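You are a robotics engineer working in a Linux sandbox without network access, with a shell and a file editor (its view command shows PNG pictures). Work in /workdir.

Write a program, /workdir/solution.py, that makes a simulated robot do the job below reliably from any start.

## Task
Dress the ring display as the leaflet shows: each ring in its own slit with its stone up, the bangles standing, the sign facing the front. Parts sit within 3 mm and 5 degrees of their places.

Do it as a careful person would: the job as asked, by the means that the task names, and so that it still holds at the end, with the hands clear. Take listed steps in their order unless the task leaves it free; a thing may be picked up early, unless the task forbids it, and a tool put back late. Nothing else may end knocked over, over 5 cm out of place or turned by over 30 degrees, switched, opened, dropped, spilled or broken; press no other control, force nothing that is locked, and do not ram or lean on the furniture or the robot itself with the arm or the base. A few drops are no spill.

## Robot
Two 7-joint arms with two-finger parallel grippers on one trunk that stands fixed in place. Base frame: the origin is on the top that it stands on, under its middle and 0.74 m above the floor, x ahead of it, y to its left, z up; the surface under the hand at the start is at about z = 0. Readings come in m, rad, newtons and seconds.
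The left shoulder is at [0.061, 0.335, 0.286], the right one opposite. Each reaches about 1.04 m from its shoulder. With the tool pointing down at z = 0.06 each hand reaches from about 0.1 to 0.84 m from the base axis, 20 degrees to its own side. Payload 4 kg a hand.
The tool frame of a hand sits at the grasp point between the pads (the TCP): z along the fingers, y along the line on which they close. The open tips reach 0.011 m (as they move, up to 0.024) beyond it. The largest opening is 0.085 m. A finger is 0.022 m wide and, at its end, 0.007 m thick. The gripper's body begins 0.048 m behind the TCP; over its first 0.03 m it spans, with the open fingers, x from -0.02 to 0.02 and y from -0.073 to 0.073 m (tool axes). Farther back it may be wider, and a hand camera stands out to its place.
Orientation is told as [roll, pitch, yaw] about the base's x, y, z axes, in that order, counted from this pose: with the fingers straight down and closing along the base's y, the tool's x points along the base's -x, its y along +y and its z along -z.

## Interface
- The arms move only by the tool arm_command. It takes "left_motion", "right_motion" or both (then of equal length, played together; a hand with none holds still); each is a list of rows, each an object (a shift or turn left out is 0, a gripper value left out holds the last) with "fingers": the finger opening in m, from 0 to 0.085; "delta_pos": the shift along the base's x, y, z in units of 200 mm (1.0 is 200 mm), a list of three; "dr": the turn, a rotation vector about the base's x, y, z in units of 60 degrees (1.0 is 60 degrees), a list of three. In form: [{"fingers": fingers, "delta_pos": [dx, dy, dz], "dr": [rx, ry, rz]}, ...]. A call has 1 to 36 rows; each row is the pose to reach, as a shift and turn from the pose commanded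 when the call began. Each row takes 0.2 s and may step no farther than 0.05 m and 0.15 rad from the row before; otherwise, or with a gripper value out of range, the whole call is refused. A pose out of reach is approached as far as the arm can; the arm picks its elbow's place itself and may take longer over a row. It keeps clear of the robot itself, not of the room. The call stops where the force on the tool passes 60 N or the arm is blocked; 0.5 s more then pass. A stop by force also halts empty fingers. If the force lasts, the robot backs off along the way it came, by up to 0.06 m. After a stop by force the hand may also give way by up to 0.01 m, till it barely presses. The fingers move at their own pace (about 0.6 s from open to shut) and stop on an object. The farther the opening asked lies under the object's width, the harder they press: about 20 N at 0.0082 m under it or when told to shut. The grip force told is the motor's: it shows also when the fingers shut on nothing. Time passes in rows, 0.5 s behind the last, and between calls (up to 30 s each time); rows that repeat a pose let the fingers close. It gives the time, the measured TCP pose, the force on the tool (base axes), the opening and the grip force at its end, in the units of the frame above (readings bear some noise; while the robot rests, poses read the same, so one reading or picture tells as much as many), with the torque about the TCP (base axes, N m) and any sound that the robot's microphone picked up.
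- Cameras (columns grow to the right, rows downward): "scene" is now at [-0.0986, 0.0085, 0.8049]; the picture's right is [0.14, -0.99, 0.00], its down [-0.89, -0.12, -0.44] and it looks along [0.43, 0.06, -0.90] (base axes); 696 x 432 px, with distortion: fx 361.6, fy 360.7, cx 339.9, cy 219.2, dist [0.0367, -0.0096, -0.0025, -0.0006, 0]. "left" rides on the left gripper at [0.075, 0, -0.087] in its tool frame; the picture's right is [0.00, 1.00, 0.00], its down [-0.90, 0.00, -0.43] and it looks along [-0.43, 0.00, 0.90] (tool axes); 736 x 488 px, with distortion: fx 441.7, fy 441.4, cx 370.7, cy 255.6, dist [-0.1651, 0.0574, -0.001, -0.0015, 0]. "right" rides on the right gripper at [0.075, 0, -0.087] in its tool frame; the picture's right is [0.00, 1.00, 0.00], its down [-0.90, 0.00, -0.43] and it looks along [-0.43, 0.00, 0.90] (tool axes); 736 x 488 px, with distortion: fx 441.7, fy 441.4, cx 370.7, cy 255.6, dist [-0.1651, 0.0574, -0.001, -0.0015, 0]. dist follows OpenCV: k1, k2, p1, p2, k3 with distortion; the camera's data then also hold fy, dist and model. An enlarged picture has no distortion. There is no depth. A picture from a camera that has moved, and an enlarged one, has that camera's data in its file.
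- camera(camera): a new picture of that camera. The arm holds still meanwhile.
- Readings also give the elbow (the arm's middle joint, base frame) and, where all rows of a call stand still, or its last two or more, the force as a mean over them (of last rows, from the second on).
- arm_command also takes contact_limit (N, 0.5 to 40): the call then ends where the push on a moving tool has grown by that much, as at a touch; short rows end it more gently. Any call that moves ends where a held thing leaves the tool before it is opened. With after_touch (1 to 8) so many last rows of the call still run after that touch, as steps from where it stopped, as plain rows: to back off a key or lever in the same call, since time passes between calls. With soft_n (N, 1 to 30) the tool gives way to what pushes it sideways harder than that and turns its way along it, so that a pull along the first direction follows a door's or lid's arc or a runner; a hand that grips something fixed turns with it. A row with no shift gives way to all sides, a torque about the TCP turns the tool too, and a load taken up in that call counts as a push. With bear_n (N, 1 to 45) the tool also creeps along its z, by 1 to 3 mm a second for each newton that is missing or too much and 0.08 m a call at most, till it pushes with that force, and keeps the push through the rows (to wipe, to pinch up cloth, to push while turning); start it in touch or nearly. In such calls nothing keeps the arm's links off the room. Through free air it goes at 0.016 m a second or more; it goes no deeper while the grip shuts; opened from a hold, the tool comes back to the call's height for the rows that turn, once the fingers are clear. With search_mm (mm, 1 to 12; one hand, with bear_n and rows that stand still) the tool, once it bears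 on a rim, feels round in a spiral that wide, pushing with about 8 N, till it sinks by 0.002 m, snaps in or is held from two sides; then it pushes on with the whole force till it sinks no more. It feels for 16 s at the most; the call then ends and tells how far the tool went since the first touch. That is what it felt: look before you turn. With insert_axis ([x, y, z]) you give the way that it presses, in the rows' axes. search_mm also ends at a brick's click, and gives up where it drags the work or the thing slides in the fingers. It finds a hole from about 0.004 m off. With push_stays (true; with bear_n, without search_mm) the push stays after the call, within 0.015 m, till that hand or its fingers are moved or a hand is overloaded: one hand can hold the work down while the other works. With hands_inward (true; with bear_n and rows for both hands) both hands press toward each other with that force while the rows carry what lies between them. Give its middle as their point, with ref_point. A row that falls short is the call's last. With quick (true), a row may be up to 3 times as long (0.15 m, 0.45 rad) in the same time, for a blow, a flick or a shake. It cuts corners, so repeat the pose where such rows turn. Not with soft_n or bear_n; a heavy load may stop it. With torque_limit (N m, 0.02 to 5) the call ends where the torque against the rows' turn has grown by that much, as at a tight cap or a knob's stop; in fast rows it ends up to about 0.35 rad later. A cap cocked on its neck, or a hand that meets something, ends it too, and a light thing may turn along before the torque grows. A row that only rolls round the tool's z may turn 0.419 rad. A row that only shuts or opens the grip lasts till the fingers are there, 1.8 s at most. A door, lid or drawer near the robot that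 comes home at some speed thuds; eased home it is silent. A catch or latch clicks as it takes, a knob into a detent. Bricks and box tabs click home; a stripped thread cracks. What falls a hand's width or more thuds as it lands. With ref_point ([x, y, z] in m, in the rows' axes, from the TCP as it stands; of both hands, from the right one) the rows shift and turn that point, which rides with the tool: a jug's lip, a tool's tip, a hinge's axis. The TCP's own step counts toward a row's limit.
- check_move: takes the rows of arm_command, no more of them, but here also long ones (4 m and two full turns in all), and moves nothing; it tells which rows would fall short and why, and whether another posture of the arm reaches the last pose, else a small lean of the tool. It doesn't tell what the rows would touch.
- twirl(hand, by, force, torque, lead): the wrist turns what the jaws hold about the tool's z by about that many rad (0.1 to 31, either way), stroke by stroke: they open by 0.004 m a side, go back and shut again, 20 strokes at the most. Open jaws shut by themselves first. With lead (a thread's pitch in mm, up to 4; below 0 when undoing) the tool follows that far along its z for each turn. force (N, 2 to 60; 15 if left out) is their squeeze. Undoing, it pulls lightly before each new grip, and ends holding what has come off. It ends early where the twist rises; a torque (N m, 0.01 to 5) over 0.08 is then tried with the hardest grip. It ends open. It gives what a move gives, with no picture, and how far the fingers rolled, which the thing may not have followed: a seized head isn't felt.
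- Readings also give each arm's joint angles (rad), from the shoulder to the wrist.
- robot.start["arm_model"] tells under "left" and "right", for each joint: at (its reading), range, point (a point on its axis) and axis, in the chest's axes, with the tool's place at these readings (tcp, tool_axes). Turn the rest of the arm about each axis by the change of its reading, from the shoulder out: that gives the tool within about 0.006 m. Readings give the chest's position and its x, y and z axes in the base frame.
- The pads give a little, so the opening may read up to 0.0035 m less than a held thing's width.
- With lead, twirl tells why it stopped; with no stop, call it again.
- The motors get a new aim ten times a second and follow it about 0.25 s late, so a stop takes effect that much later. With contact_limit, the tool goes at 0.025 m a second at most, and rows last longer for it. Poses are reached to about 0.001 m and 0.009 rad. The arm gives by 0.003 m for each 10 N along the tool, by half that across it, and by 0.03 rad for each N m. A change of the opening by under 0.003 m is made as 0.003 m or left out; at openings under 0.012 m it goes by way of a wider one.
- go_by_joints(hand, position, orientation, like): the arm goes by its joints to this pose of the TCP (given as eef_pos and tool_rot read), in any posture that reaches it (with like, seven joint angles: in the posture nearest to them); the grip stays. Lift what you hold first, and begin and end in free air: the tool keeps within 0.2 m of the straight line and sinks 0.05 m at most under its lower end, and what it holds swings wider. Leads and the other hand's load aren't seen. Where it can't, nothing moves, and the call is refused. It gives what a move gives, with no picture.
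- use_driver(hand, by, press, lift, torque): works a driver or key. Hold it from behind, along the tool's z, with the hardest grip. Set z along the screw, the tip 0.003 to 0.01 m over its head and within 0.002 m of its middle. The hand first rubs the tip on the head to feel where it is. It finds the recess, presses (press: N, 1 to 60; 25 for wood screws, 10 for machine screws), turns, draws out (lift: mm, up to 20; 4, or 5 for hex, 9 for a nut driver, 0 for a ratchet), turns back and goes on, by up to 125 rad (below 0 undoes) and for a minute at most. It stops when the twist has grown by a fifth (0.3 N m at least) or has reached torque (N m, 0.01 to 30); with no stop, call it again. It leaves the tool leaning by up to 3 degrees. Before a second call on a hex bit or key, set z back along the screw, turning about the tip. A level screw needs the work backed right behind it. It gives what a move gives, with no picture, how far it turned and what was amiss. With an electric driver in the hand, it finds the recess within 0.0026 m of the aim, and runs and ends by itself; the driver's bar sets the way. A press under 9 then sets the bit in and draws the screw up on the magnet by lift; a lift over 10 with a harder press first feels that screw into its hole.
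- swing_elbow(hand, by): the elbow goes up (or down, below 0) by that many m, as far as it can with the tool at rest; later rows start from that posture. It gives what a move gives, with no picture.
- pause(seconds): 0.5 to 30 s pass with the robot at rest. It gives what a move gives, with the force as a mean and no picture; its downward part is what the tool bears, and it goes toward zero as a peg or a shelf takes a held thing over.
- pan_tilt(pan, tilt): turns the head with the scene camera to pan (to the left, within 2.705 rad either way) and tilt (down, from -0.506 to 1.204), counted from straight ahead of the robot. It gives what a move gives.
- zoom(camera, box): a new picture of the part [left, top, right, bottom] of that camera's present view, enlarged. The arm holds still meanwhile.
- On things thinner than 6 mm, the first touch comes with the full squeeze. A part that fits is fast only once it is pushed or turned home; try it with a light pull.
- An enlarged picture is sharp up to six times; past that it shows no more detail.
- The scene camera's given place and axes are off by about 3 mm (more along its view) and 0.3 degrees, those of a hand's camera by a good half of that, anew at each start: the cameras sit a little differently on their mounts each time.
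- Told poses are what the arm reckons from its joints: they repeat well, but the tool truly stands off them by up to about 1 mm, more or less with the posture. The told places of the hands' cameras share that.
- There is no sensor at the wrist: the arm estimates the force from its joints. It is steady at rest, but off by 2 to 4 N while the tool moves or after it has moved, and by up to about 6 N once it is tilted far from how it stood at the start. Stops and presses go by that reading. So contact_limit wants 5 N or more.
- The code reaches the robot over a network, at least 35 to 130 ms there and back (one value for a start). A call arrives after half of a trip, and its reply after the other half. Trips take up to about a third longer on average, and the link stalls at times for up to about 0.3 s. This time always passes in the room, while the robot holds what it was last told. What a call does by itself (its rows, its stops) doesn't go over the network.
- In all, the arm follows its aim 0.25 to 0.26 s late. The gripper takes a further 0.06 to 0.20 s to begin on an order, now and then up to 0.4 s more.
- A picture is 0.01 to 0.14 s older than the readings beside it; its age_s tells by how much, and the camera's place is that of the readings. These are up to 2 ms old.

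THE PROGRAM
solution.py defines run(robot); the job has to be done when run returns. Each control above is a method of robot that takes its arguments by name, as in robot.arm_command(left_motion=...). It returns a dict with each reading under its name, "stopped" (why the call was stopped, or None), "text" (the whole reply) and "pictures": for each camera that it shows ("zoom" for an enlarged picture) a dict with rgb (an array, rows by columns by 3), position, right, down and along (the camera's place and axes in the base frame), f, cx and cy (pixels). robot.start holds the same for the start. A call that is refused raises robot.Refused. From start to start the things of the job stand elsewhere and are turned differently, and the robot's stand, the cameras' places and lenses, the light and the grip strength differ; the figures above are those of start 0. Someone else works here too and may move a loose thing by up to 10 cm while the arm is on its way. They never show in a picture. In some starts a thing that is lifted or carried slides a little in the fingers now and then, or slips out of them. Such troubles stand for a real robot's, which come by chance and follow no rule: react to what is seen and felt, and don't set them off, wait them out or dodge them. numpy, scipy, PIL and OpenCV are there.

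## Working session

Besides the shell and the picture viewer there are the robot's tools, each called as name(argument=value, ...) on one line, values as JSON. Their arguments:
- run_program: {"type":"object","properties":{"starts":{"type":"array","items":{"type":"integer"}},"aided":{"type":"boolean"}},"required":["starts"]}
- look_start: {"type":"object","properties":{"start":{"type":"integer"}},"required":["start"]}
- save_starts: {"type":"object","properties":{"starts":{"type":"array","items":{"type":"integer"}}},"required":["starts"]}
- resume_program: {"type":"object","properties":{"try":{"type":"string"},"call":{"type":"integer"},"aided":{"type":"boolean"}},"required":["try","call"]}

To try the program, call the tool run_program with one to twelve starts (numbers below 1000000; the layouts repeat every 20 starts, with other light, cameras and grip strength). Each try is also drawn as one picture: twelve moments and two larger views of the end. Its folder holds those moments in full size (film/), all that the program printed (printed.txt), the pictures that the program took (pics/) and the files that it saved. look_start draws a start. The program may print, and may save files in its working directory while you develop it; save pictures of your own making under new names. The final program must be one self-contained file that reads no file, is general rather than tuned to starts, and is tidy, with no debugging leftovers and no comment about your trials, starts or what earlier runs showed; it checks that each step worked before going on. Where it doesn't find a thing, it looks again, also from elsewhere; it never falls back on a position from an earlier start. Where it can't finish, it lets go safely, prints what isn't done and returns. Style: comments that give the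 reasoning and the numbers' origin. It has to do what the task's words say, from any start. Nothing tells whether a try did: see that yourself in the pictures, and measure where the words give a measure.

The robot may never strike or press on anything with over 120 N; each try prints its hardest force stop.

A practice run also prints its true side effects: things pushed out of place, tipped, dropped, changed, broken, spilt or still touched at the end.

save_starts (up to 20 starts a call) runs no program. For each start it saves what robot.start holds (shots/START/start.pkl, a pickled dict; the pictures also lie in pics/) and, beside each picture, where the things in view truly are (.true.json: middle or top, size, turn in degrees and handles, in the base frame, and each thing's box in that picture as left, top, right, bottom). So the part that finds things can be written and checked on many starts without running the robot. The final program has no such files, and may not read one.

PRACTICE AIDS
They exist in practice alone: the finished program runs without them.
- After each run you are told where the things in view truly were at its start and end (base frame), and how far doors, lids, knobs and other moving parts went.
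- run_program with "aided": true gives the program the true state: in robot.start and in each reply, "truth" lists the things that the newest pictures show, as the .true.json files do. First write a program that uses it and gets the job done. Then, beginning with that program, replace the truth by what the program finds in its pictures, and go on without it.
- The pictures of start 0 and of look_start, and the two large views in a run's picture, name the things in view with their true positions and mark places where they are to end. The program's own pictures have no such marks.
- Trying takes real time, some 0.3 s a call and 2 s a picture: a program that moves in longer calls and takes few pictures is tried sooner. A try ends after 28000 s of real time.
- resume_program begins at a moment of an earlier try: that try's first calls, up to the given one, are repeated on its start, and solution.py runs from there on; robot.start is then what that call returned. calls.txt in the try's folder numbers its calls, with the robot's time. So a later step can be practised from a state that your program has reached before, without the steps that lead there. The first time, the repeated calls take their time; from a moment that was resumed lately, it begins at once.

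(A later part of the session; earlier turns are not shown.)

```bash
cd /workdir; cut -c1-230 runs/051_start182/events.txt | grep -v anchor
```

```text
  20  919.2 SURVEY (267.6 57.5 24.1|0.0 0.0 0.1) frame (253.5 141.1 28.6|0.6 2.0 0.7); frame (254.1 73.8 28.9|4.9 1.6 0.3); pad (252.8 141.3 31.9|0.2 -1.9 0.1); pad None; orange ring (220.8 141.2 40.7|1.0 -0.3 -0.4); red ring None
  27  960.1   calibrate left q0.82 c1.00 s0.52 [ 74.4   0.4 -86.5]
  37  977.6   calibrate right q0.84 c1.00 s0.54 [ 73.6   0.1 -85.3]
  50  987.8 SURVEY (267.6 57.5 24.1|0.0 0.0 0.1) pad None; red ring None; block None
  56 1006.5 SEARCHED 330 0 lost ['pad', 'red ring', 'block']
  61 1024.0 SEARCHED 400 -90 lost ['pad', 'red ring', 'block']
  66 1042.8 SEARCHED 400 90 lost ['pad', 'red ring', 'block']
  71 1061.7 SEARCHED 220 -90 lost ['pad', 'red ring', 'block']
  74 1078.6   swing  [0.1739, 0.16, 0.654]
  77 1081.6 SEARCHED 220 90 lost ['pad', 'red ring', 'block']
  86 1111.2 SEARCHED 400 -270 lost ['pad', 'red ring', 'block']
  95 1138.4 SEARCHED 400 270 lost ['pad', 'red ring', 'block']
 100 1158.7 SEARCHED 220 -270 lost ['pad', 'red ring', 'block']
 109 1187.1 SEARCHED 220 270 lost ['pad', 'red ring', 'block']
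 115 1208.7 SEARCHED 400 -450 lost ['pad', 'red ring', 'block']
 124 1237.0 SEARCHED 400 450 lost ['pad', 'red ring', 'block']
 133 1265.4 SEARCHED 220 -450 lost ['pad', 'red ring', 'block']
 142 1290.7 SEARCHED 220 450 lost ['pad', 'red ring', 'block']
 155 1310.0 SURVEY (267.6 57.5 24.1|0.0 0.0 0.1) pad None; red ring None; block None
 161 1326.9 SEARCHED 330 0 lost ['pad', 'red ring', 'block']
 166 1343.5 SEARCHED 400 -90 lost ['pad', 'red ring', 'block']
 171 1360.6 SEARCHED 400 90 lost ['pad', 'red ring', 'block']
 176 1377.6 SEARCHED 220 -90 lost ['pad', 'red ring', 'block']
 179 1393.1   swing  [0.1761, 0.16, 0.6531]
 182 1396.0 SEARCHED 220 90 lost ['pad', 'red ring', 'block']
 191 1422.3 SEARCHED 400 -270 lost ['pad', 'red ring', 'block']
 200 1446.3 SEARCHED 400 270 lost ['pad', 'red ring', 'block']
 205 1464.5 SEARCHED 220 -270 lost ['pad', 'red ring', 'block']
 214 1492.3 SEARCHED 220 270 lost ['pad', 'red ring', 'block']
 220 1513.7 SEARCHED 400 -450 lost ['pad', 'red ring', 'block']
 229 1540.6 SEARCHED 400 450 lost ['pad', 'red ring', 'block']
 238 1568.8 SEARCHED 220 -450 lost ['pad', 'red ring', 'block']
 247 1597.4 SEARCHED 220 450 lost ['pad', 'red ring', 'block']
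 247 1597.4 TROUBLE the pad is not to be found
 260 1618.4 SURVEY (267.6 57.5 24.1|0.0 0.0 0.1) pad None; red ring None; block None
 266 1637.2 SEARCHED 330 0 lost ['pad', 'red ring', 'block']
 271 1655.5 SEARCHED 400 -90 lost ['pad', 'red ring', 'block']
 276 1677.1 SEARCHED 400 90 lost ['pad', 'red ring', 'block']
 281 1702.0 SEARCHED 220 -90 lost ['pad', 'red ring', 'block']
 284 1725.2   swing  [0.1749, 0.161, 0.6538]
 287 1728.9 SEARCHED 220 90 lost ['pad', 'block']
 296 1762.2 SEARCHED 400 -270 lost ['pad', 'block']
 305 1784.0 SEARCHED 400 270 lost ['pad', 'block']
 310 1800.5 SEARCHED 220 -270 lost ['pad', 'block']
 319 1825.5 SEARCHED 220 270 lost ['pad', 'block']
 325 1843.5 SEARCHED 400 -450 lost ['pad', 'block']
 334 1867.3 SEARCHED 400 450 lost ['pad', 'block']
 343 1889.6 SEARCHED 220 -450 lost ['pad', 'block']
 352 1910.8 SEARCHED 220 450 lost ['pad', 'block']
 352 1910.8 TROUBLE the pad is not to be found
 352 1910.8 NO PLAN red ring
 361 1927.9   see red ring (240.3 107.9 26.0|57.3 78.7 79.5) *q0.41 c1.59 s0.18 / q0.32 c1.95 s0.04 m0.39  
 361 1927.9 TROUBLE no room for the fingers at the red ring
 361 1927.9 NO PLAN red ring
 361 1927.9 SHOVE right (236.5 115.0 56.3|0.0 -30.0 -89.9) -> (320.5 115.1 56.3|0.0 -30.0 -89.9)
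 373 1954.2   touch F [-0.4  1.2 -0.8] 
 374 1955.6   shoved (252.7 108.1 26.0|57.3 78.7 79.5)
 374 1955.6 NO PLAN red ring
 383 1963.1   see red ring (251.5 107.7 27.7|-1.0 79.4 68.2) q0.41 c1.02 s0.08 / *q0.41 c1.01 s0.10 m0.00  
 383 1963.1 TROUBLE no room for the fingers at the red ring
 383 1963.1 NO PLAN red ring
 392 1971.5   see red ring (251.5 107.6 28.5|-52.7 79.8 15.3) *q0.49 c0.99 s0.19 / q0.43 c1.08 s0.13 m0.00  
 392 1971.5 TROUBLE no room for the fingers at the red ring
 392 1971.5 NO PLAN red ring
 401 1980.6   see red ring (251.1 107.4 28.0|-61.6 78.7 5.6) *q0.51 c0.99 s0.21 / q0.43 c1.08 s0.12 m0.00  
 401 1980.6 TROUBLE no room for the fingers at the red ring
 401 1980.6 NO PLAN red ring
 401 1980.6 SHOVE right (240.5 113.6 56.6|-0.0 -15.0 -89.9) -> (310.5 113.7 56.6|-0.0 -15.0 -89.9)
 407 1993.3   touch F [0.  0.3 0.7] 
 408 1994.4 TROUBLE the fingers met something on their way to the red ring
 408 1994.4 NO PLAN red ring
 408 1994.4 SHOVE right (240.5 113.6 56.6|-0.0 -15.0 -89.9) -> (310.5 113.7 56.6|-0.0 -15.0 -89.9)
 411 1998.0   swing  [0.2171, -0.0621, 0.57]
 415 2004.2   touch F [-1.2 -1.1  1.5] 
 416 2005.3 TROUBLE the fingers met something on their way to the red ring
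 416 2005.3 NO PLAN red ring
 416 2005.3 SHOVE right (240.5 113.6 56.6|-0.0 -15.0 -89.9) -> (310.5 113.7 56.6|-0.0 -15.0 -89.9)
 422 2014.3   touch F [1.  0.  0.6] 
 423 2015.5 TROUBLE the fingers met something on their way to the red ring
 423 2015.5 NO PLAN red ring
 423 2015.5 SHOVE right (240.5 113.6 56.6|-0.0 -15.0 -89.9) -> (310.5 113.7 56.6|-0.0 -15.0 -89.9)
 429 2024.4   touch F [-1.1  1.6  0.8] 
 430 2025.5 TROUBLE the fingers met something on their way to the red ring
 444 2034.0 SURVEY (267.6 57.5 24.1|0.0 0.0 0.1) pad None; block None
 450 2054.0 SEARCHED 330 0 lost ['pad', 'block']
 455 2072.2 SEARCHED 400 -90 lost ['pad', 'block']
 460 2090.5 SEARCHED 400 90 lost ['pad', 'block']
 465 2108.9 SEARCHED 220 -90 lost ['pad', 'block']
 468 2125.6   swing  [0.1751, 0.1608, 0.6541]
 471 2128.6 SEARCHED 220 90 lost ['pad', 'block']
 480 2157.9 SEARCHED 400 -270 lost ['pad', 'block']
 489 2182.7 SEARCHED 400 270 lost ['pad', 'block']
 494 2202.8 SEARCHED 220 -270 lost ['pad', 'block']
 503 2231.9 SEARCHED 220 270 lost ['pad', 'block']
 509 2254.7 SEARCHED 400 -450 lost ['pad', 'block']
 518 2281.2 SEARCHED 400 450 lost ['pad', 'block']
 527 2307.6 SEARCHED 220 -450 lost ['pad', 'block']
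 536 2334.0 SEARCHED 220 450 lost ['pad', 'block']
 549 2355.1 SURVEY (267.6 57.5 24.1|0.0 0.0 0.1) pad None; block None
 555 2374.6 SEARCHED 330 0 lost ['pad', 'block']
 560 2391.8 SEARCHED 400 -90 lost ['pad', 'block']
 565 2410.1 SEARCHED 400 90 lost ['pad', 'block']
 570 2428.2 SEARCHED 220 -90 lost ['pad', 'block']
 573 2445.1   swing  [0.177, 0.1599, 0.653]
 576 2448.1 SEARCHED 220 90 lost ['pad', 'block']
 585 2475.2 SEARCHED 400 -270 lost ['pad', 'block']
 594 2499.8 SEARCHED 400 270 lost ['pad', 'block']
 599 2519.3 SEARCHED 220 -270 lost ['pad', 'block']
 608 2548.0 SEARCHED 220 270 lost ['pad', 'block']
 614 2570.3 SEARCHED 400 -450 lost ['pad', 'block']
 623 2595.8 SEARCHED 400 450 lost ['pad', 'block']
 632 2616.0 SEARCHED 220 -450 lost ['pad', 'block']
 641 2635.4 SEARCHED 220 450 lost ['pad', 'block']
 641 2635.4 TROUBLE the block is not to be found
 654 2648.4 SURVEY (267.6 57.5 24.1|0.0 0.0 0.1) pad None; block None
 660 2668.0 SEARCHED 330 0 lost ['pad', 'block']
 665 2685.7 SEARCHED 400 -90 lost ['pad', 'block']
 670 2703.8 SEARCHED 400 90 lost ['pad', 'block']
 675 2722.7 SEARCHED 220 -90 lost ['pad', 'block']
 678 2740.4   swing  [0.1768, 0.1619, 0.6541]
 681 2743.4 SEARCHED 220 90 lost ['pad', 'block']
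 690 2771.7 SEARCHED 400 -270 lost ['pad', 'block']
 699 2799.2 SEARCHED 400 270 lost ['pad', 'block']
 704 2819.3 SEARCHED 220 -270 lost ['pad', 'block']
 713 2848.6 SEARCHED 220 270 lost ['pad', 'block']
 719 2871.8 SEARCHED 400 -450 lost ['pad', 'block']
 728 2898.2 SEARCHED 400 450 lost ['pad', 'block']
 737 2926.8 SEARCHED 220 -450 lost ['pad', 'block']
 746 2953.8 SEARCHED 220 450 lost ['pad', 'block']
 746 2953.8 TROUBLE the block is not to be found
 759 2975.4 SURVEY (267.6 57.5 24.1|0.0 0.0 0.1) pad None; block None
 765 2994.9 SEARCHED 330 0 lost ['pad', 'block']
 770 3013.2 SEARCHED 400 -90 lost ['pad', 'block']
 775 3032.1 SEARCHED 400 90 lost ['pad', 'block']
 780 3050.6 SEARCHED 220 -90 lost ['pad', 'block']
 783 3067.2   swing  [0.1759, 0.1609, 0.6529]
 786 3070.2 SEARCHED 220 90 lost ['pad', 'block']
 795 3097.1 SEARCHED 400 -270 lost ['pad', 'block']
 804 3123.8 SEARCHED 400 270 lost ['pad', 'block']
 809 3143.2 SEARCHED 220 -270 lost ['pad', 'block']
 818 3172.6 SEARCHED 220 270 lost ['pad', 'block']
 824 3194.8 SEARCHED 400 -450 lost ['pad', 'block']
 833 3222.2 SEARCHED 400 450 lost ['pad', 'block']
 842 3250.4 SEARCHED 220 -450 lost ['pad', 'block']
 851 3277.2 SEARCHED 220 450 lost ['pad', 'block']
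 851 3277.2 TROUBLE the pad is not to be found
 851 3277.2 NO PLAN red ring
 851 3277.2 SHOVE right (240.5 113.6 56.6|-0.0 -15.0 -89.9) -> (310.5 113.7 56.6|-0.0 -15.0 -89.9)
 862 3312.5   touch F [0.4 0.5 2.1] 
 863 3313.8 TROUBLE the fingers met something on their way to the red ring
 863 3313.8 NO PLAN red ring
 863 3313.8 SHOVE right (240.5 113.6 56.6|-0.0 -15.0 -89.9) -> (310.5 113.7 56.6|-0.0 -15.0 -89.9)
 866 3317.5   swing  [0.214, -0.061, 0.5711]
 870 3323.8   touch F [ 0.1 -1.4  0.1] 
 871 3325.8 TROUBLE the fingers met something on their way to the red ring
 871 3325.8 NO PLAN red ring
 871 3325.8 SHOVE right (240.5 113.6 56.6|-0.0 -15.0 -89.9) -> (310.5 113.7 56.6|-0.0 -15.0 -89.9)
 877 3334.7   touch F [ 0.4 -1.2  1.2] 
 878 3335.8 TROUBLE the fingers met something on their way to the red ring
 878 3335.8 NO PLAN red ring
 878 3335.8 SHOVE right (240.5 113.6 56.6|-0.0 -15.0 -89.9) -> (310.5 113.7 56.6|-0.0 -15.0 -89.9)
 884 3345.0   touch F [ 0.2 -1.   0.7] 
 885 3346.1 TROUBLE the fingers met something on their way to the red ring
 885 3346.1 NO PLAN red ring
 885 3346.1 SHOVE right (240.5 113.6 56.6|-0.0 -15.0 -89.9) -> (310.5 113.7 56.6|-0.0 -15.0 -89.9)
 891 3355.2   touch F [-0.2 -0.6 -0.2] 
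 892 3356.4 TROUBLE the fingers met something on their way to the red ring
 892 3356.4 NO PLAN red ring
 892 3356.4 SHOVE right (240.5 113.6 56.6|-0.0 -15.0 -89.9) -> (310.5 113.7 56.6|-0.0 -15.0 -89.9)
 898 3365.5   touch F [-0.2  0.8 -0.8] 
 899 3366.6 TROUBLE the fingers met something on their way to the red ring
 913 3375.4   lose red ring q0.54 c0.65 v1.00 / q0.50 c0.69 v1.00
 913 3375.4 SURVEY (267.6 57.5 24.1|0.0 0.0 0.1) pad None; red ring None; block None
 919 3401.7 SEARCHED 330 0 lost ['pad', 'red ring', 'block']
 924 3426.1 SEARCHED 400 -90 lost ['pad', 'red ring', 'block']
 929 3451.2 SEARCHED 400 90 lost ['pad', 'red ring', 'block']
 934 3476.5 SEARCHED 220 -90 lost ['pad', 'red ring', 'block']
 937 3499.7   swing  [0.177, 0.1609, 0.6529]
 940 3502.7 SEARCHED 220 90 lost ['pad', 'block']
 949 3535.8 SEARCHED 400 -270 lost ['pad', 'block']
 958 3559.7 SEARCHED 400 270 lost ['pad', 'block']
 963 3575.7 SEARCHED 220 -270 lost ['pad', 'block']
 972 3599.5 SEARCHED 220 270 lost ['pad', 'block']
 978 3616.4 SEARCHED 400 -450 lost ['pad', 'block']
 987 3638.1 SEARCHED 400 450 lost ['pad', 'block']
 996 3659.9 SEARCHED 220 -450 lost ['pad', 'block']
1005 3681.3 SEARCHED 220 450 lost ['pad', 'block']
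1005 3681.3 TROUBLE the block is not to be found
1018 3696.6 SURVEY (267.6 57.5 24.1|0.0 0.0 0.1) pad None; block None
1024 3711.5 SEARCHED 330 0 lost ['pad', 'block']
1029 3724.0 SEARCHED 400 -90 lost ['pad', 'block']
1034 3736.7 SEARCHED 400 90 lost ['pad', 'block']
1039 3750.2 SEARCHED 220 -90 lost ['pad', 'block']
1042 3761.7   swing  [0.1751, 0.1611, 0.653]
1045 3764.7 SEARCHED 220 90 lost ['pad', 'block']
1054 3792.1 SEARCHED 400 -270 lost ['pad', 'block']
1063 3818.6 SEARCHED 400 270 lost ['pad', 'block']
1068 3838.0 SEARCHED 220 -270 lost ['pad', 'block']
1077 3866.5 SEARCHED 220 270 lost ['pad', 'block']
1083 3890.6 SEARCHED 400 -450 lost ['pad', 'block']
1092 3917.9 SEARCHED 400 450 lost ['pad', 'block']
1101 3945.1 SEARCHED 220 -450 lost ['pad', 'block']
1110 3971.3 SEARCHED 220 450 lost ['pad', 'block']
1110 3971.3 TROUBLE the pad is not to be found
1110 3971.3 TAKE red ring (250.6 107.4 27.0|-157.5 88.2 23.6) left w27 c7.5 C57 tool (247.5 107.3 48.6|-0.0 -0.0 91.0) -> (343.1 308.9 33.7|12.4 0.7 135.1) REFUGE
1110 3971.3 SHOVE left (221.4 107.1 55.3|0.0 0.0 90.1) -> (298.4 107.2 55.3|0.0 0.0 90.1)
1117 3999.8   touch F [-2.  -2.  -1.4] 
1118 4000.9 TROUBLE the fingers met something on their way to the red ring
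1118 4000.9 TAKE red ring (250.6 107.4 27.0|-157.5 88.2 23.6) left w27 c7.5 C59 tool (247.5 107.3 48.6|0.0 0.0 -89.0) -> (342.5 306.0 33.7|-12.4 -0.7 -179.9) REFUGE
1118 4000.9 SHOVE left (221.4 107.1 55.3|0.0 0.0 -89.9) -> (298.4 107.2 55.3|0.0 0.0 -89.9)
1125 4015.2   touch F [-0.2 -0.4  0.1] 
1126 4016.4 TROUBLE the fingers met something on their way to the red ring
1126 4016.4 TAKE red ring (250.6 107.4 27.0|-157.5 88.2 23.6) left w27 c7.5 C61 tool (247.5 107.3 48.6|-0.0 -0.0 91.0) -> (343.1 308.9 33.7|12.4 0.7 135.1) REFUGE
1126 4016.4 SHOVE right (221.4 107.1 55.3|0.0 0.0 90.1) -> (298.4 107.2 55.3|0.0 0.0 90.1)
1138 4043.5   touch F [ 0.9  0.2 -0.2] 
1139 4044.8   shoved (293.3 107.0 27.0|-157.5 88.2 23.6)
1139 4044.8 NO PLAN red ring
1147 4055.1   swing  [0.2041, -0.129, 0.627]
1150 4056.9   lose red ring q0.20 c0.91 v1.00 / q0.13 c1.32 v0.33
1150 4056.9 TROUBLE the red ring is not where it was
1163 4065.0 SURVEY (267.6 57.5 24.1|0.0 0.0 0.1) pad None; red ring None; block None
1169 4091.5 SEARCHED 293 107 lost ['pad', 'red ring', 'block']
1174 4115.7 SEARCHED 220 90 lost ['pad', 'red ring', 'block']
1179 4141.0 SEARCHED 400 90 lost ['pad', 'block']
1179 4141.0 NO PLAN red ring
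1188 4169.0   see red ring (267.4 108.1 27.5|4.6 79.8 16.9) q0.38 c1.78 s0.14 / *q0.37 c1.94 s0.12 m0.42  
1188 4169.0 TROUBLE no room for the fingers at the red ring
1188 4169.0 NO PLAN red ring
1188 4169.0 SHOVE right (264.4 114.7 56.3|0.0 -30.0 -89.9) -> (320.4 114.8 56.3|0.0 -30.0 -89.9)
1201 4197.6   shoved (321.1 107.5 27.5|4.6 79.8 16.9)
1201 4197.6 TAKE red ring (321.1 107.5 27.5|4.6 79.8 16.9) right w12 c3.0 C30 tool (344.0 112.2 50.4|-1.1 -43.9 -166.9) -> (223.8 141.3 69.9|0.0 36.0 -179.9) 
1206 4204.0 TROUBLE the red ring is not where it was
1210 4206.9   lose red ring q0.60 c0.29 v1.00 / q0.19 c0.92 v0.89
1210 4206.9 TROUBLE the red ring is not where it was
1223 4214.7 SURVEY (267.6 57.5 24.1|0.0 0.0 0.1) pad None; red ring None; block None
1229 4241.1 SEARCHED 321 108 lost ['pad', 'red ring', 'block']
1234 4266.4 SEARCHED 400 90 lost ['pad', 'red ring', 'block']
1239 4292.1 SEARCHED 220 90 lost ['pad', 'red ring', 'block']
1244 4317.8 SEARCHED 400 270 lost ['pad', 'red ring', 'block']
1253 4352.5 SEARCHED 220 270 lost ['pad', 'red ring', 'block']
1258 4379.1 SEARCHED 400 -90 lost ['pad', 'red ring', 'block']
1263 4403.6 SEARCHED 220 -90 lost ['pad', 'red ring', 'block']
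1272 4439.6 SEARCHED 400 450 lost ['pad', 'red ring', 'block']
1277 4464.6 SEARCHED 220 450 lost ['pad', 'red ring', 'block']
1286 4496.9 SEARCHED 400 -270 lost ['pad', 'red ring', 'block']
1295 4531.4 SEARCHED 220 -270 lost ['pad', 'red ring', 'block']
1304 4565.5 SEARCHED 400 -450 lost ['pad', 'red ring', 'block']
1309 4587.7 SEARCHED 220 -450 lost ['pad', 'red ring', 'block']
1322 4613.0 SURVEY (267.6 57.5 24.1|0.0 0.0 0.1) pad None; red ring (310.5 102.2 32.9|5.7 26.7 -155.5); block None
1322 4613.0 TAKE red ring (310.5 102.2 32.9|5.7 26.7 -155.5) right w12 c1.0 C10 tool (303.9 102.8 66.8|-5.2 -14.7 23.3) -> (232.3 141.3 75.9|0.0 12.0 -179.9) 
1330 4640.8   see red ring (310.7 103.6 30.6|0.5 35.7 -167.0) *q0.28 c0.81 s-0.03 m0.00  
1332 4642.9   swing  [0.1881, -0.1191, 0.6268]
1335 4645.0   lose red ring q0.28 c0.81 v0.81 / q0.18 c1.43 v1.00
1335 4645.0 TROUBLE the red ring is not where it was
1350 4659.3 SURVEY (267.6 57.5 24.1|0.0 0.0 0.1) pad None; red ring None; block None
1356 4677.0 SEARCHED 311 104 lost ['pad', 'red ring', 'block']
1361 4690.6 SEARCHED 400 90 lost ['pad', 'red ring', 'block']
1366 4704.5 SEARCHED 220 90 lost ['pad', 'red ring', 'block']
1371 4718.6 SEARCHED 400 270 lost ['pad', 'red ring', 'block']
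1380 4741.9 SEARCHED 220 270 lost ['pad', 'red ring', 'block']
1385 4756.9 SEARCHED 400 -90 lost ['pad', 'block']
1385 4756.9 NO PLAN red ring
1394 4773.5   lose red ring q0.04 c1.04 v0.00 / q0.03 c1.33 v0.00
1394 4773.5 TROUBLE the red ring is not where it was
1407 4780.5 SURVEY (267.6 57.5 24.1|0.0 0.0 0.1) pad None; red ring None; block None
1413 4797.4 SEARCHED 330 0 lost ['pad', 'red ring', 'block']
1418 4814.2 SEARCHED 400 -90 lost ['pad', 'red ring', 'block']
1423 4839.4 SEARCHED 400 90 lost ['pad', 'red ring', 'block']
1428 4865.6 SEARCHED 220 -90 lost ['pad', 'red ring', 'block']
1431 4890.2   swing  [0.1769, 0.1609, 0.6531]
1434 4893.1 SEARCHED 220 90 lost ['pad', 'red ring', 'block']
1443 4927.4 SEARCHED 400 -270 lost ['pad', 'red ring', 'block']
1452 4960.3 SEARCHED 400 270 lost ['pad', 'red ring', 'block']
1457 4985.8 SEARCHED 220 -270 lost ['pad', 'red ring', 'block']
1466 5020.9 SEARCHED 220 270 lost ['pad', 'red ring', 'block']
1472 5050.4 SEARCHED 400 -450 lost ['pad', 'block']
1481 5083.4 SEARCHED 400 450 lost ['pad', 'block']
1490 5110.6 SEARCHED 220 -450 lost ['pad', 'block']
1499 5138.2 SEARCHED 220 450 lost ['pad', 'block']
1499 5138.2 TROUBLE the block is not to be found
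1512 5158.1   lose red ring q0.51 c0.65 v1.00 / q0.41 c0.67 v0.09
1512 5158.1 SURVEY (267.6 57.5 24.1|0.0 0.0 0.1) pad None; red ring None; block None
1518 5185.6 SEARCHED 330 0 lost ['pad', 'red ring', 'block']
1523 5210.5 SEARCHED 400 -90 lost ['pad', 'red ring', 'block']
1528 5235.4 SEARCHED 400 90 lost ['pad', 'block']
1533 5260.2 SEARCHED 220 -90 lost ['pad', 'block']
1536 5276.6   swing  [0.1761, 0.1618, 0.6541]
1539 5279.6 SEARCHED 220 90 lost ['pad', 'block']
1548 5306.6 SEARCHED 400 -270 lost ['pad', 'block']
1557 5333.0 SEARCHED 400 270 lost ['pad', 'block']
1562 5352.7 SEARCHED 220 -270 lost ['pad', 'block']
1571 5381.8 SEARCHED 220 270 lost ['pad', 'block']
1577 5404.6 SEARCHED 400 -450 lost ['pad', 'block']
1586 5430.3 SEARCHED 400 450 lost ['pad', 'block']
1595 5457.6 SEARCHED 220 -450 lost ['pad', 'block']
1604 5483.8 SEARCHED 220 450 lost ['pad', 'block']
1604 5483.8 TROUBLE the pad is not to be found
1604 5483.8 TAKE red ring (183.2 26.5 11.0|3.5 79.6 -84.4) left w27 c6.3 C45 tool (177.3 23.0 33.0|0.0 -0.0 2.1) -> (347.9 310.7 34.0|-0.3 0.6 180.0) REFUGE
1611 5508.1 TROUBLE the red ring is not where it was
1613 5510.3   swing  [0.1739, 0.194, 0.6669]
1616 5512.3   lose red ring q0.05 c0.47 v0.00 / q0.05 c0.90 v0.08
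1616 5512.3 TROUBLE the red ring is not where it was
1630 5523.9 SURVEY (267.6 57.5 24.1|0.0 0.0 0.1) pad None; red ring None; block None
1636 5551.0 SEARCHED 183 26 lost ['pad', 'block']
1636 5551.0 NO PLAN red ring
1645 5578.6   lose red ring q0.56 c0.34 v1.00 / q0.24 c1.92 v0.00
1645 5578.6 TROUBLE the red ring is not where it was
1658 5586.7 SURVEY (267.6 57.5 24.1|0.0 0.0 0.1) pad None; red ring None; block None
1664 5612.9 SEARCHED 271 -33 lost ['pad', 'red ring', 'block']
1669 5636.2 SEARCHED 220 -90 lost ['pad', 'red ring', 'block']
1674 5662.7 SEARCHED 220 90 lost ['pad', 'block']
1674 5662.7 TAKE red ring (267.8 -79.0 17.4|3.2 2.4 -0.5) right w12 c1.2 C4 tool (269.2 -81.0 52.0|-3.2 -2.4 179.5) -> (242.3 141.3 77.5|0.0 -0.0 -179.9) 
1679 5688.4 TROUBLE the red ring is not where it was
1683 5691.2   lose red ring q0.55 c0.36 v1.00 / q0.04 c0.67 v0.00
1683 5691.2 TROUBLE the red ring is not where it was
1696 5698.2 SURVEY (267.6 57.5 24.1|0.0 0.0 0.1) pad None; red ring None; block None
1702 5723.6 SEARCHED 268 -79 lost ['pad', 'red ring', 'block']
1707 5739.4 SEARCHED 220 -90 lost ['pad', 'red ring', 'block']
1712 5754.9 SEARCHED 400 -90 lost ['pad', 'red ring', 'block']
1717 5771.6 SEARCHED 220 90 lost ['pad', 'block']
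1717 5771.6 NO PLAN red ring
1726 5790.8   lose red ring q0.55 c0.35 v1.00 / q0.11 c1.21 v0.46
1726 5790.8 TROUBLE the red ring is not where it was
1739 5798.3 SURVEY (267.6 57.5 24.1|0.0 0.0 0.1) pad None; red ring None; block None
1745 5816.9 SEARCHED 281 -43 lost ['pad', 'red ring', 'block']
1750 5831.8 SEARCHED 220 -90 lost ['pad', 'red ring', 'block']
1755 5849.0 SEARCHED 400 -90 lost ['pad', 'red ring', 'block']
1760 5866.0 SEARCHED 220 90 lost ['pad', 'red ring', 'block']
1765 5883.4 SEARCHED 400 90 lost ['pad', 'red ring', 'block']
1774 5910.7 SEARCHED 220 -270 lost ['pad', 'red ring', 'block']
1783 5935.5 SEARCHED 400 -270 lost ['pad', 'red ring', 'block']
1788 5952.0 SEARCHED 220 270 lost ['pad', 'red ring', 'block']
1797 5976.7 SEARCHED 400 270 lost ['pad', 'red ring', 'block']
1806 6000.4 SEARCHED 220 -450 lost ['pad', 'red ring', 'block']
1811 6016.1 SEARCHED 400 -450 lost ['pad', 'block']
1811 6016.1 TAKE red ring (483.2 -596.8 5.2|-7.6 61.6 -124.1) right w12 c3.0 C16 tool (473.5 -618.8 29.8|-4.0 25.7 -119.2) -> (231.9 141.3 75.8|0.0 -36.0 0.1) 
1816 6032.7 TROUBLE the red ring is not where it was
1820 6035.1   lose red ring q0.00 c0.00 v0.00 / q0.01 c0.97 v0.64
1820 6035.1 TROUBLE the red ring is not where it was
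1833 6043.9 SURVEY (267.6 57.5 24.1|0.0 0.0 0.1) pad None; red ring None; block None
1839 6063.7 SEARCHED 483 -597 lost ['pad', 'red ring', 'block']
1844 6078.8 SEARCHED 400 -450 lost ['pad', 'block']
1844 6078.8 TAKE red ring (483.7 -595.8 5.4|-6.1 56.5 -120.2) right w12 c3.0 C13 tool (475.8 -616.2 32.1|-3.6 20.6 -116.4) -> (231.9 141.3 75.8|0.0 -36.0 0.1) 
1849 6095.5 TROUBLE the red ring is not where it was
1853 6097.9   lose red ring q0.00 c0.00 v0.00 / q0.01 c0.97 v1.00
1853 6097.9 TROUBLE the red ring is not where it was
1866 6106.0 SURVEY (267.6 57.5 24.1|0.0 0.0 0.1) pad None; red ring None; block None
1872 6125.9 SEARCHED 484 -596 lost ['pad', 'red ring', 'block']
1877 6141.3 SEARCHED 400 -450 lost ['pad', 'block']
1877 6141.3 TAKE red ring (349.2 -604.1 8.8|-12.4 33.1 89.1) right w12 c3.0 C11 tool (342.3 -595.1 41.3|-10.4 -2.3 96.3) -> (231.9 141.3 75.8|0.0 -36.0 0.1) 
1882 6158.4 TROUBLE the red ring is not where it was
1886 6160.9   lose red ring q0.00 c0.00 v0.00 / q0.14 c0.95 v0.00
1886 6160.9 TROUBLE the red ring is not where it was
1900 6169.5 SURVEY (267.6 57.5 24.1|0.0 0.0 0.1) pad None; red ring None; block None
1906 6190.1 SEARCHED 349 -604 lost ['pad', 'block']
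1906 6190.1 TAKE red ring (222.1 -631.1 3.7|-57.7 76.5 33.0) right w21 c3.5 C27 tool (222.1 -636.1 24.8|-0.0 0.0 89.7) -> (360.0 -18.9 130.6|-0.6 -47.3 90.9) HANDOVER (358.6 20.5 148.4|12.1 -46.1 -106.6)
1911 6206.3 TROUBLE the red ring is not where it was
1913 6208.0   swing  [0.16, -0.448, 0.677]
1916 6210.2   lose red ring q0.00 c0.85 v0.00 / q0.00 c0.86 v0.00
1916 6210.2 TROUBLE the red ring is not where it was
1930 6219.6 SURVEY (267.6 57.5 24.1|0.0 0.0 0.1) pad None; red ring None; block None
1936 6239.9 SEARCHED 222 -631 lost ['pad', 'block']
1936 6239.9 TAKE red ring (130.3 -651.4 4.2|-34.5 79.4 57.6) right w21 c1.0 C24 tool (130.4 -656.4 24.8|-0.0 0.0 91.5) -> (360.1 50.6 128.6|-2.0 -52.6 92.5) HANDOVER (359.0 91.3 147.7|8.0 -52.1 -100.1)
1941 6257.6 TROUBLE the red ring is not where it was
1943 6259.2   swing  [0.1501, -0.469, 0.673]
1946 6261.9   lose red ring q0.05 c0.85 v0.00 / q0.05 c0.87 v0.00
1946 6261.9 TROUBLE the red ring is not where it was
1948 6263.6   swing  [0.1431, -0.464, 0.6761]
1960 6272.1 SURVEY (267.6 57.5 24.1|0.0 0.0 0.1) pad None; red ring None; block None
1966 6290.5 SEARCHED 130 -651 lost ['pad', 'block']
1966 6290.5 TAKE red ring (280.8 -651.0 4.9|-167.8 85.0 -48.4) right w21 c0.0 C24 tool (283.2 -655.2 24.8|-0.0 0.0 119.3) -> (360.0 -86.8 171.7|0.2 -41.4 89.6) HANDOVER (360.1 -41.9 181.1|-0.9 41.4 88.6)
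1968 6305.6   swing  [0.1301, -0.4248, 0.6899]
1972 6311.1 TROUBLE the red ring is not where it was
1976 6313.6   lose red ring q0.00 c0.00 v0.00 / q0.04 c0.84 v0.00
1976 6313.6 TROUBLE the red ring is not where it was
1989 6322.6 SURVEY (267.6 57.5 24.1|0.0 0.0 0.1) pad None; red ring None; block None
1995 6343.4 SEARCHED 281 -651 lost ['pad', 'block']
1995 6343.4 TAKE red ring (175.3 -666.9 3.7|8.3 86.3 103.5) right w21 c0.0 C24 tool (175.8 -671.8 24.8|0.0 0.0 95.2) -> (360.0 -88.1 172.0|-0.1 -43.2 90.1) HANDOVER (360.0 -46.3 185.2|0.5 43.2 90.7)
2000 6361.0 TROUBLE the red ring is not where it was
2002 6362.7   swing  [0.1609, -0.4731, 0.6679]
2005 6365.4   lose red ring q0.03 c0.85 v0.00 / q0.03 c0.87 v0.00
2005 6365.4 TROUBLE the red ring is not where it was
2018 6373.4 SURVEY (267.6 57.5 24.1|0.0 0.0 0.1) pad None; red ring None; block None
2024 6395.8 SEARCHED 175 -667 lost ['pad', 'block']
2024 6395.8 TAKE red ring (57.5 -695.0 4.2|-29.1 76.1 60.4) right w21 c1.6 C25 tool (57.4 -700.0 24.8|-0.0 -0.0 88.9) -> (360.1 50.9 129.1|-1.8 -50.9 92.3) HANDOVER (358.9 90.5 148.3|8.3 -50.4 -100.7)
2026 6410.4   swing  [0.147, -0.436, 0.6841]
2030 6413.9 TROUBLE the red ring is not where it was
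2034 6417.1   lose red ring q0.08 c0.86 v0.44 / q0.08 c0.87 v0.68
2034 6417.1 TROUBLE the red ring is not where it was
2047 6426.1 SURVEY (267.6 57.5 24.1|0.0 0.0 0.1) pad None; red ring None; block None
2053 6446.2 SEARCHED 330 0 lost ['pad', 'block']
2058 6464.3 SEARCHED 400 -90 lost ['pad', 'block']
2063 6477.6 SEARCHED 400 90 lost ['pad', 'block']
2068 6491.4 SEARCHED 220 -90 lost ['pad', 'block']
2071 6503.3   swing  [0.1771, 0.162, 0.6542]
2074 6506.3 SEARCHED 220 90 lost ['pad', 'block']
2083 6528.4 SEARCHED 400 -270 lost ['pad', 'block']
2092 6549.5 SEARCHED 400 270 lost ['pad', 'block']
2097 6564.2 SEARCHED 220 -270 lost ['pad', 'block']
2106 6588.4 SEARCHED 220 270 lost ['pad', 'block']
2112 6606.3 SEARCHED 400 -450 lost ['pad', 'block']
2121 6628.8 SEARCHED 400 450 lost ['pad', 'block']
2130 6651.9 SEARCHED 220 -450 lost ['pad', 'block']
2139 6673.0 SEARCHED 220 450 lost ['pad', 'block']
2139 6673.0 TROUBLE the block is not to be found
2152 6688.5   lose red ring q0.55 c0.65 v1.00 / q0.01 c0.67 v0.00
2152 6688.5 SURVEY (267.6 57.5 24.1|0.0 0.0 0.1) pad None; red ring None; block None
2152 6688.5 END real 7837 cpu 3496
```

```bash
cd /workdir; mv src dev/src_shove_dropped; cp -r dev/src_e src; cp dev/final_e.py solution.py; cmp solution.py runs/049_start214/solution.py && cmp solution.py runs/049_start176/solution.py && echo "identical to the file of run 049"; python -m py_compile solution.py && echo compiles; grep -nE "open\(|pickle|truth|_RESUME|development" solution.py; wc -l solution.py; tail -4 solution.py
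```

```text
identical to the file of run 049
compiles
2085 solution.py


def run(robot):
    Job(Controls(robot)).run()
```

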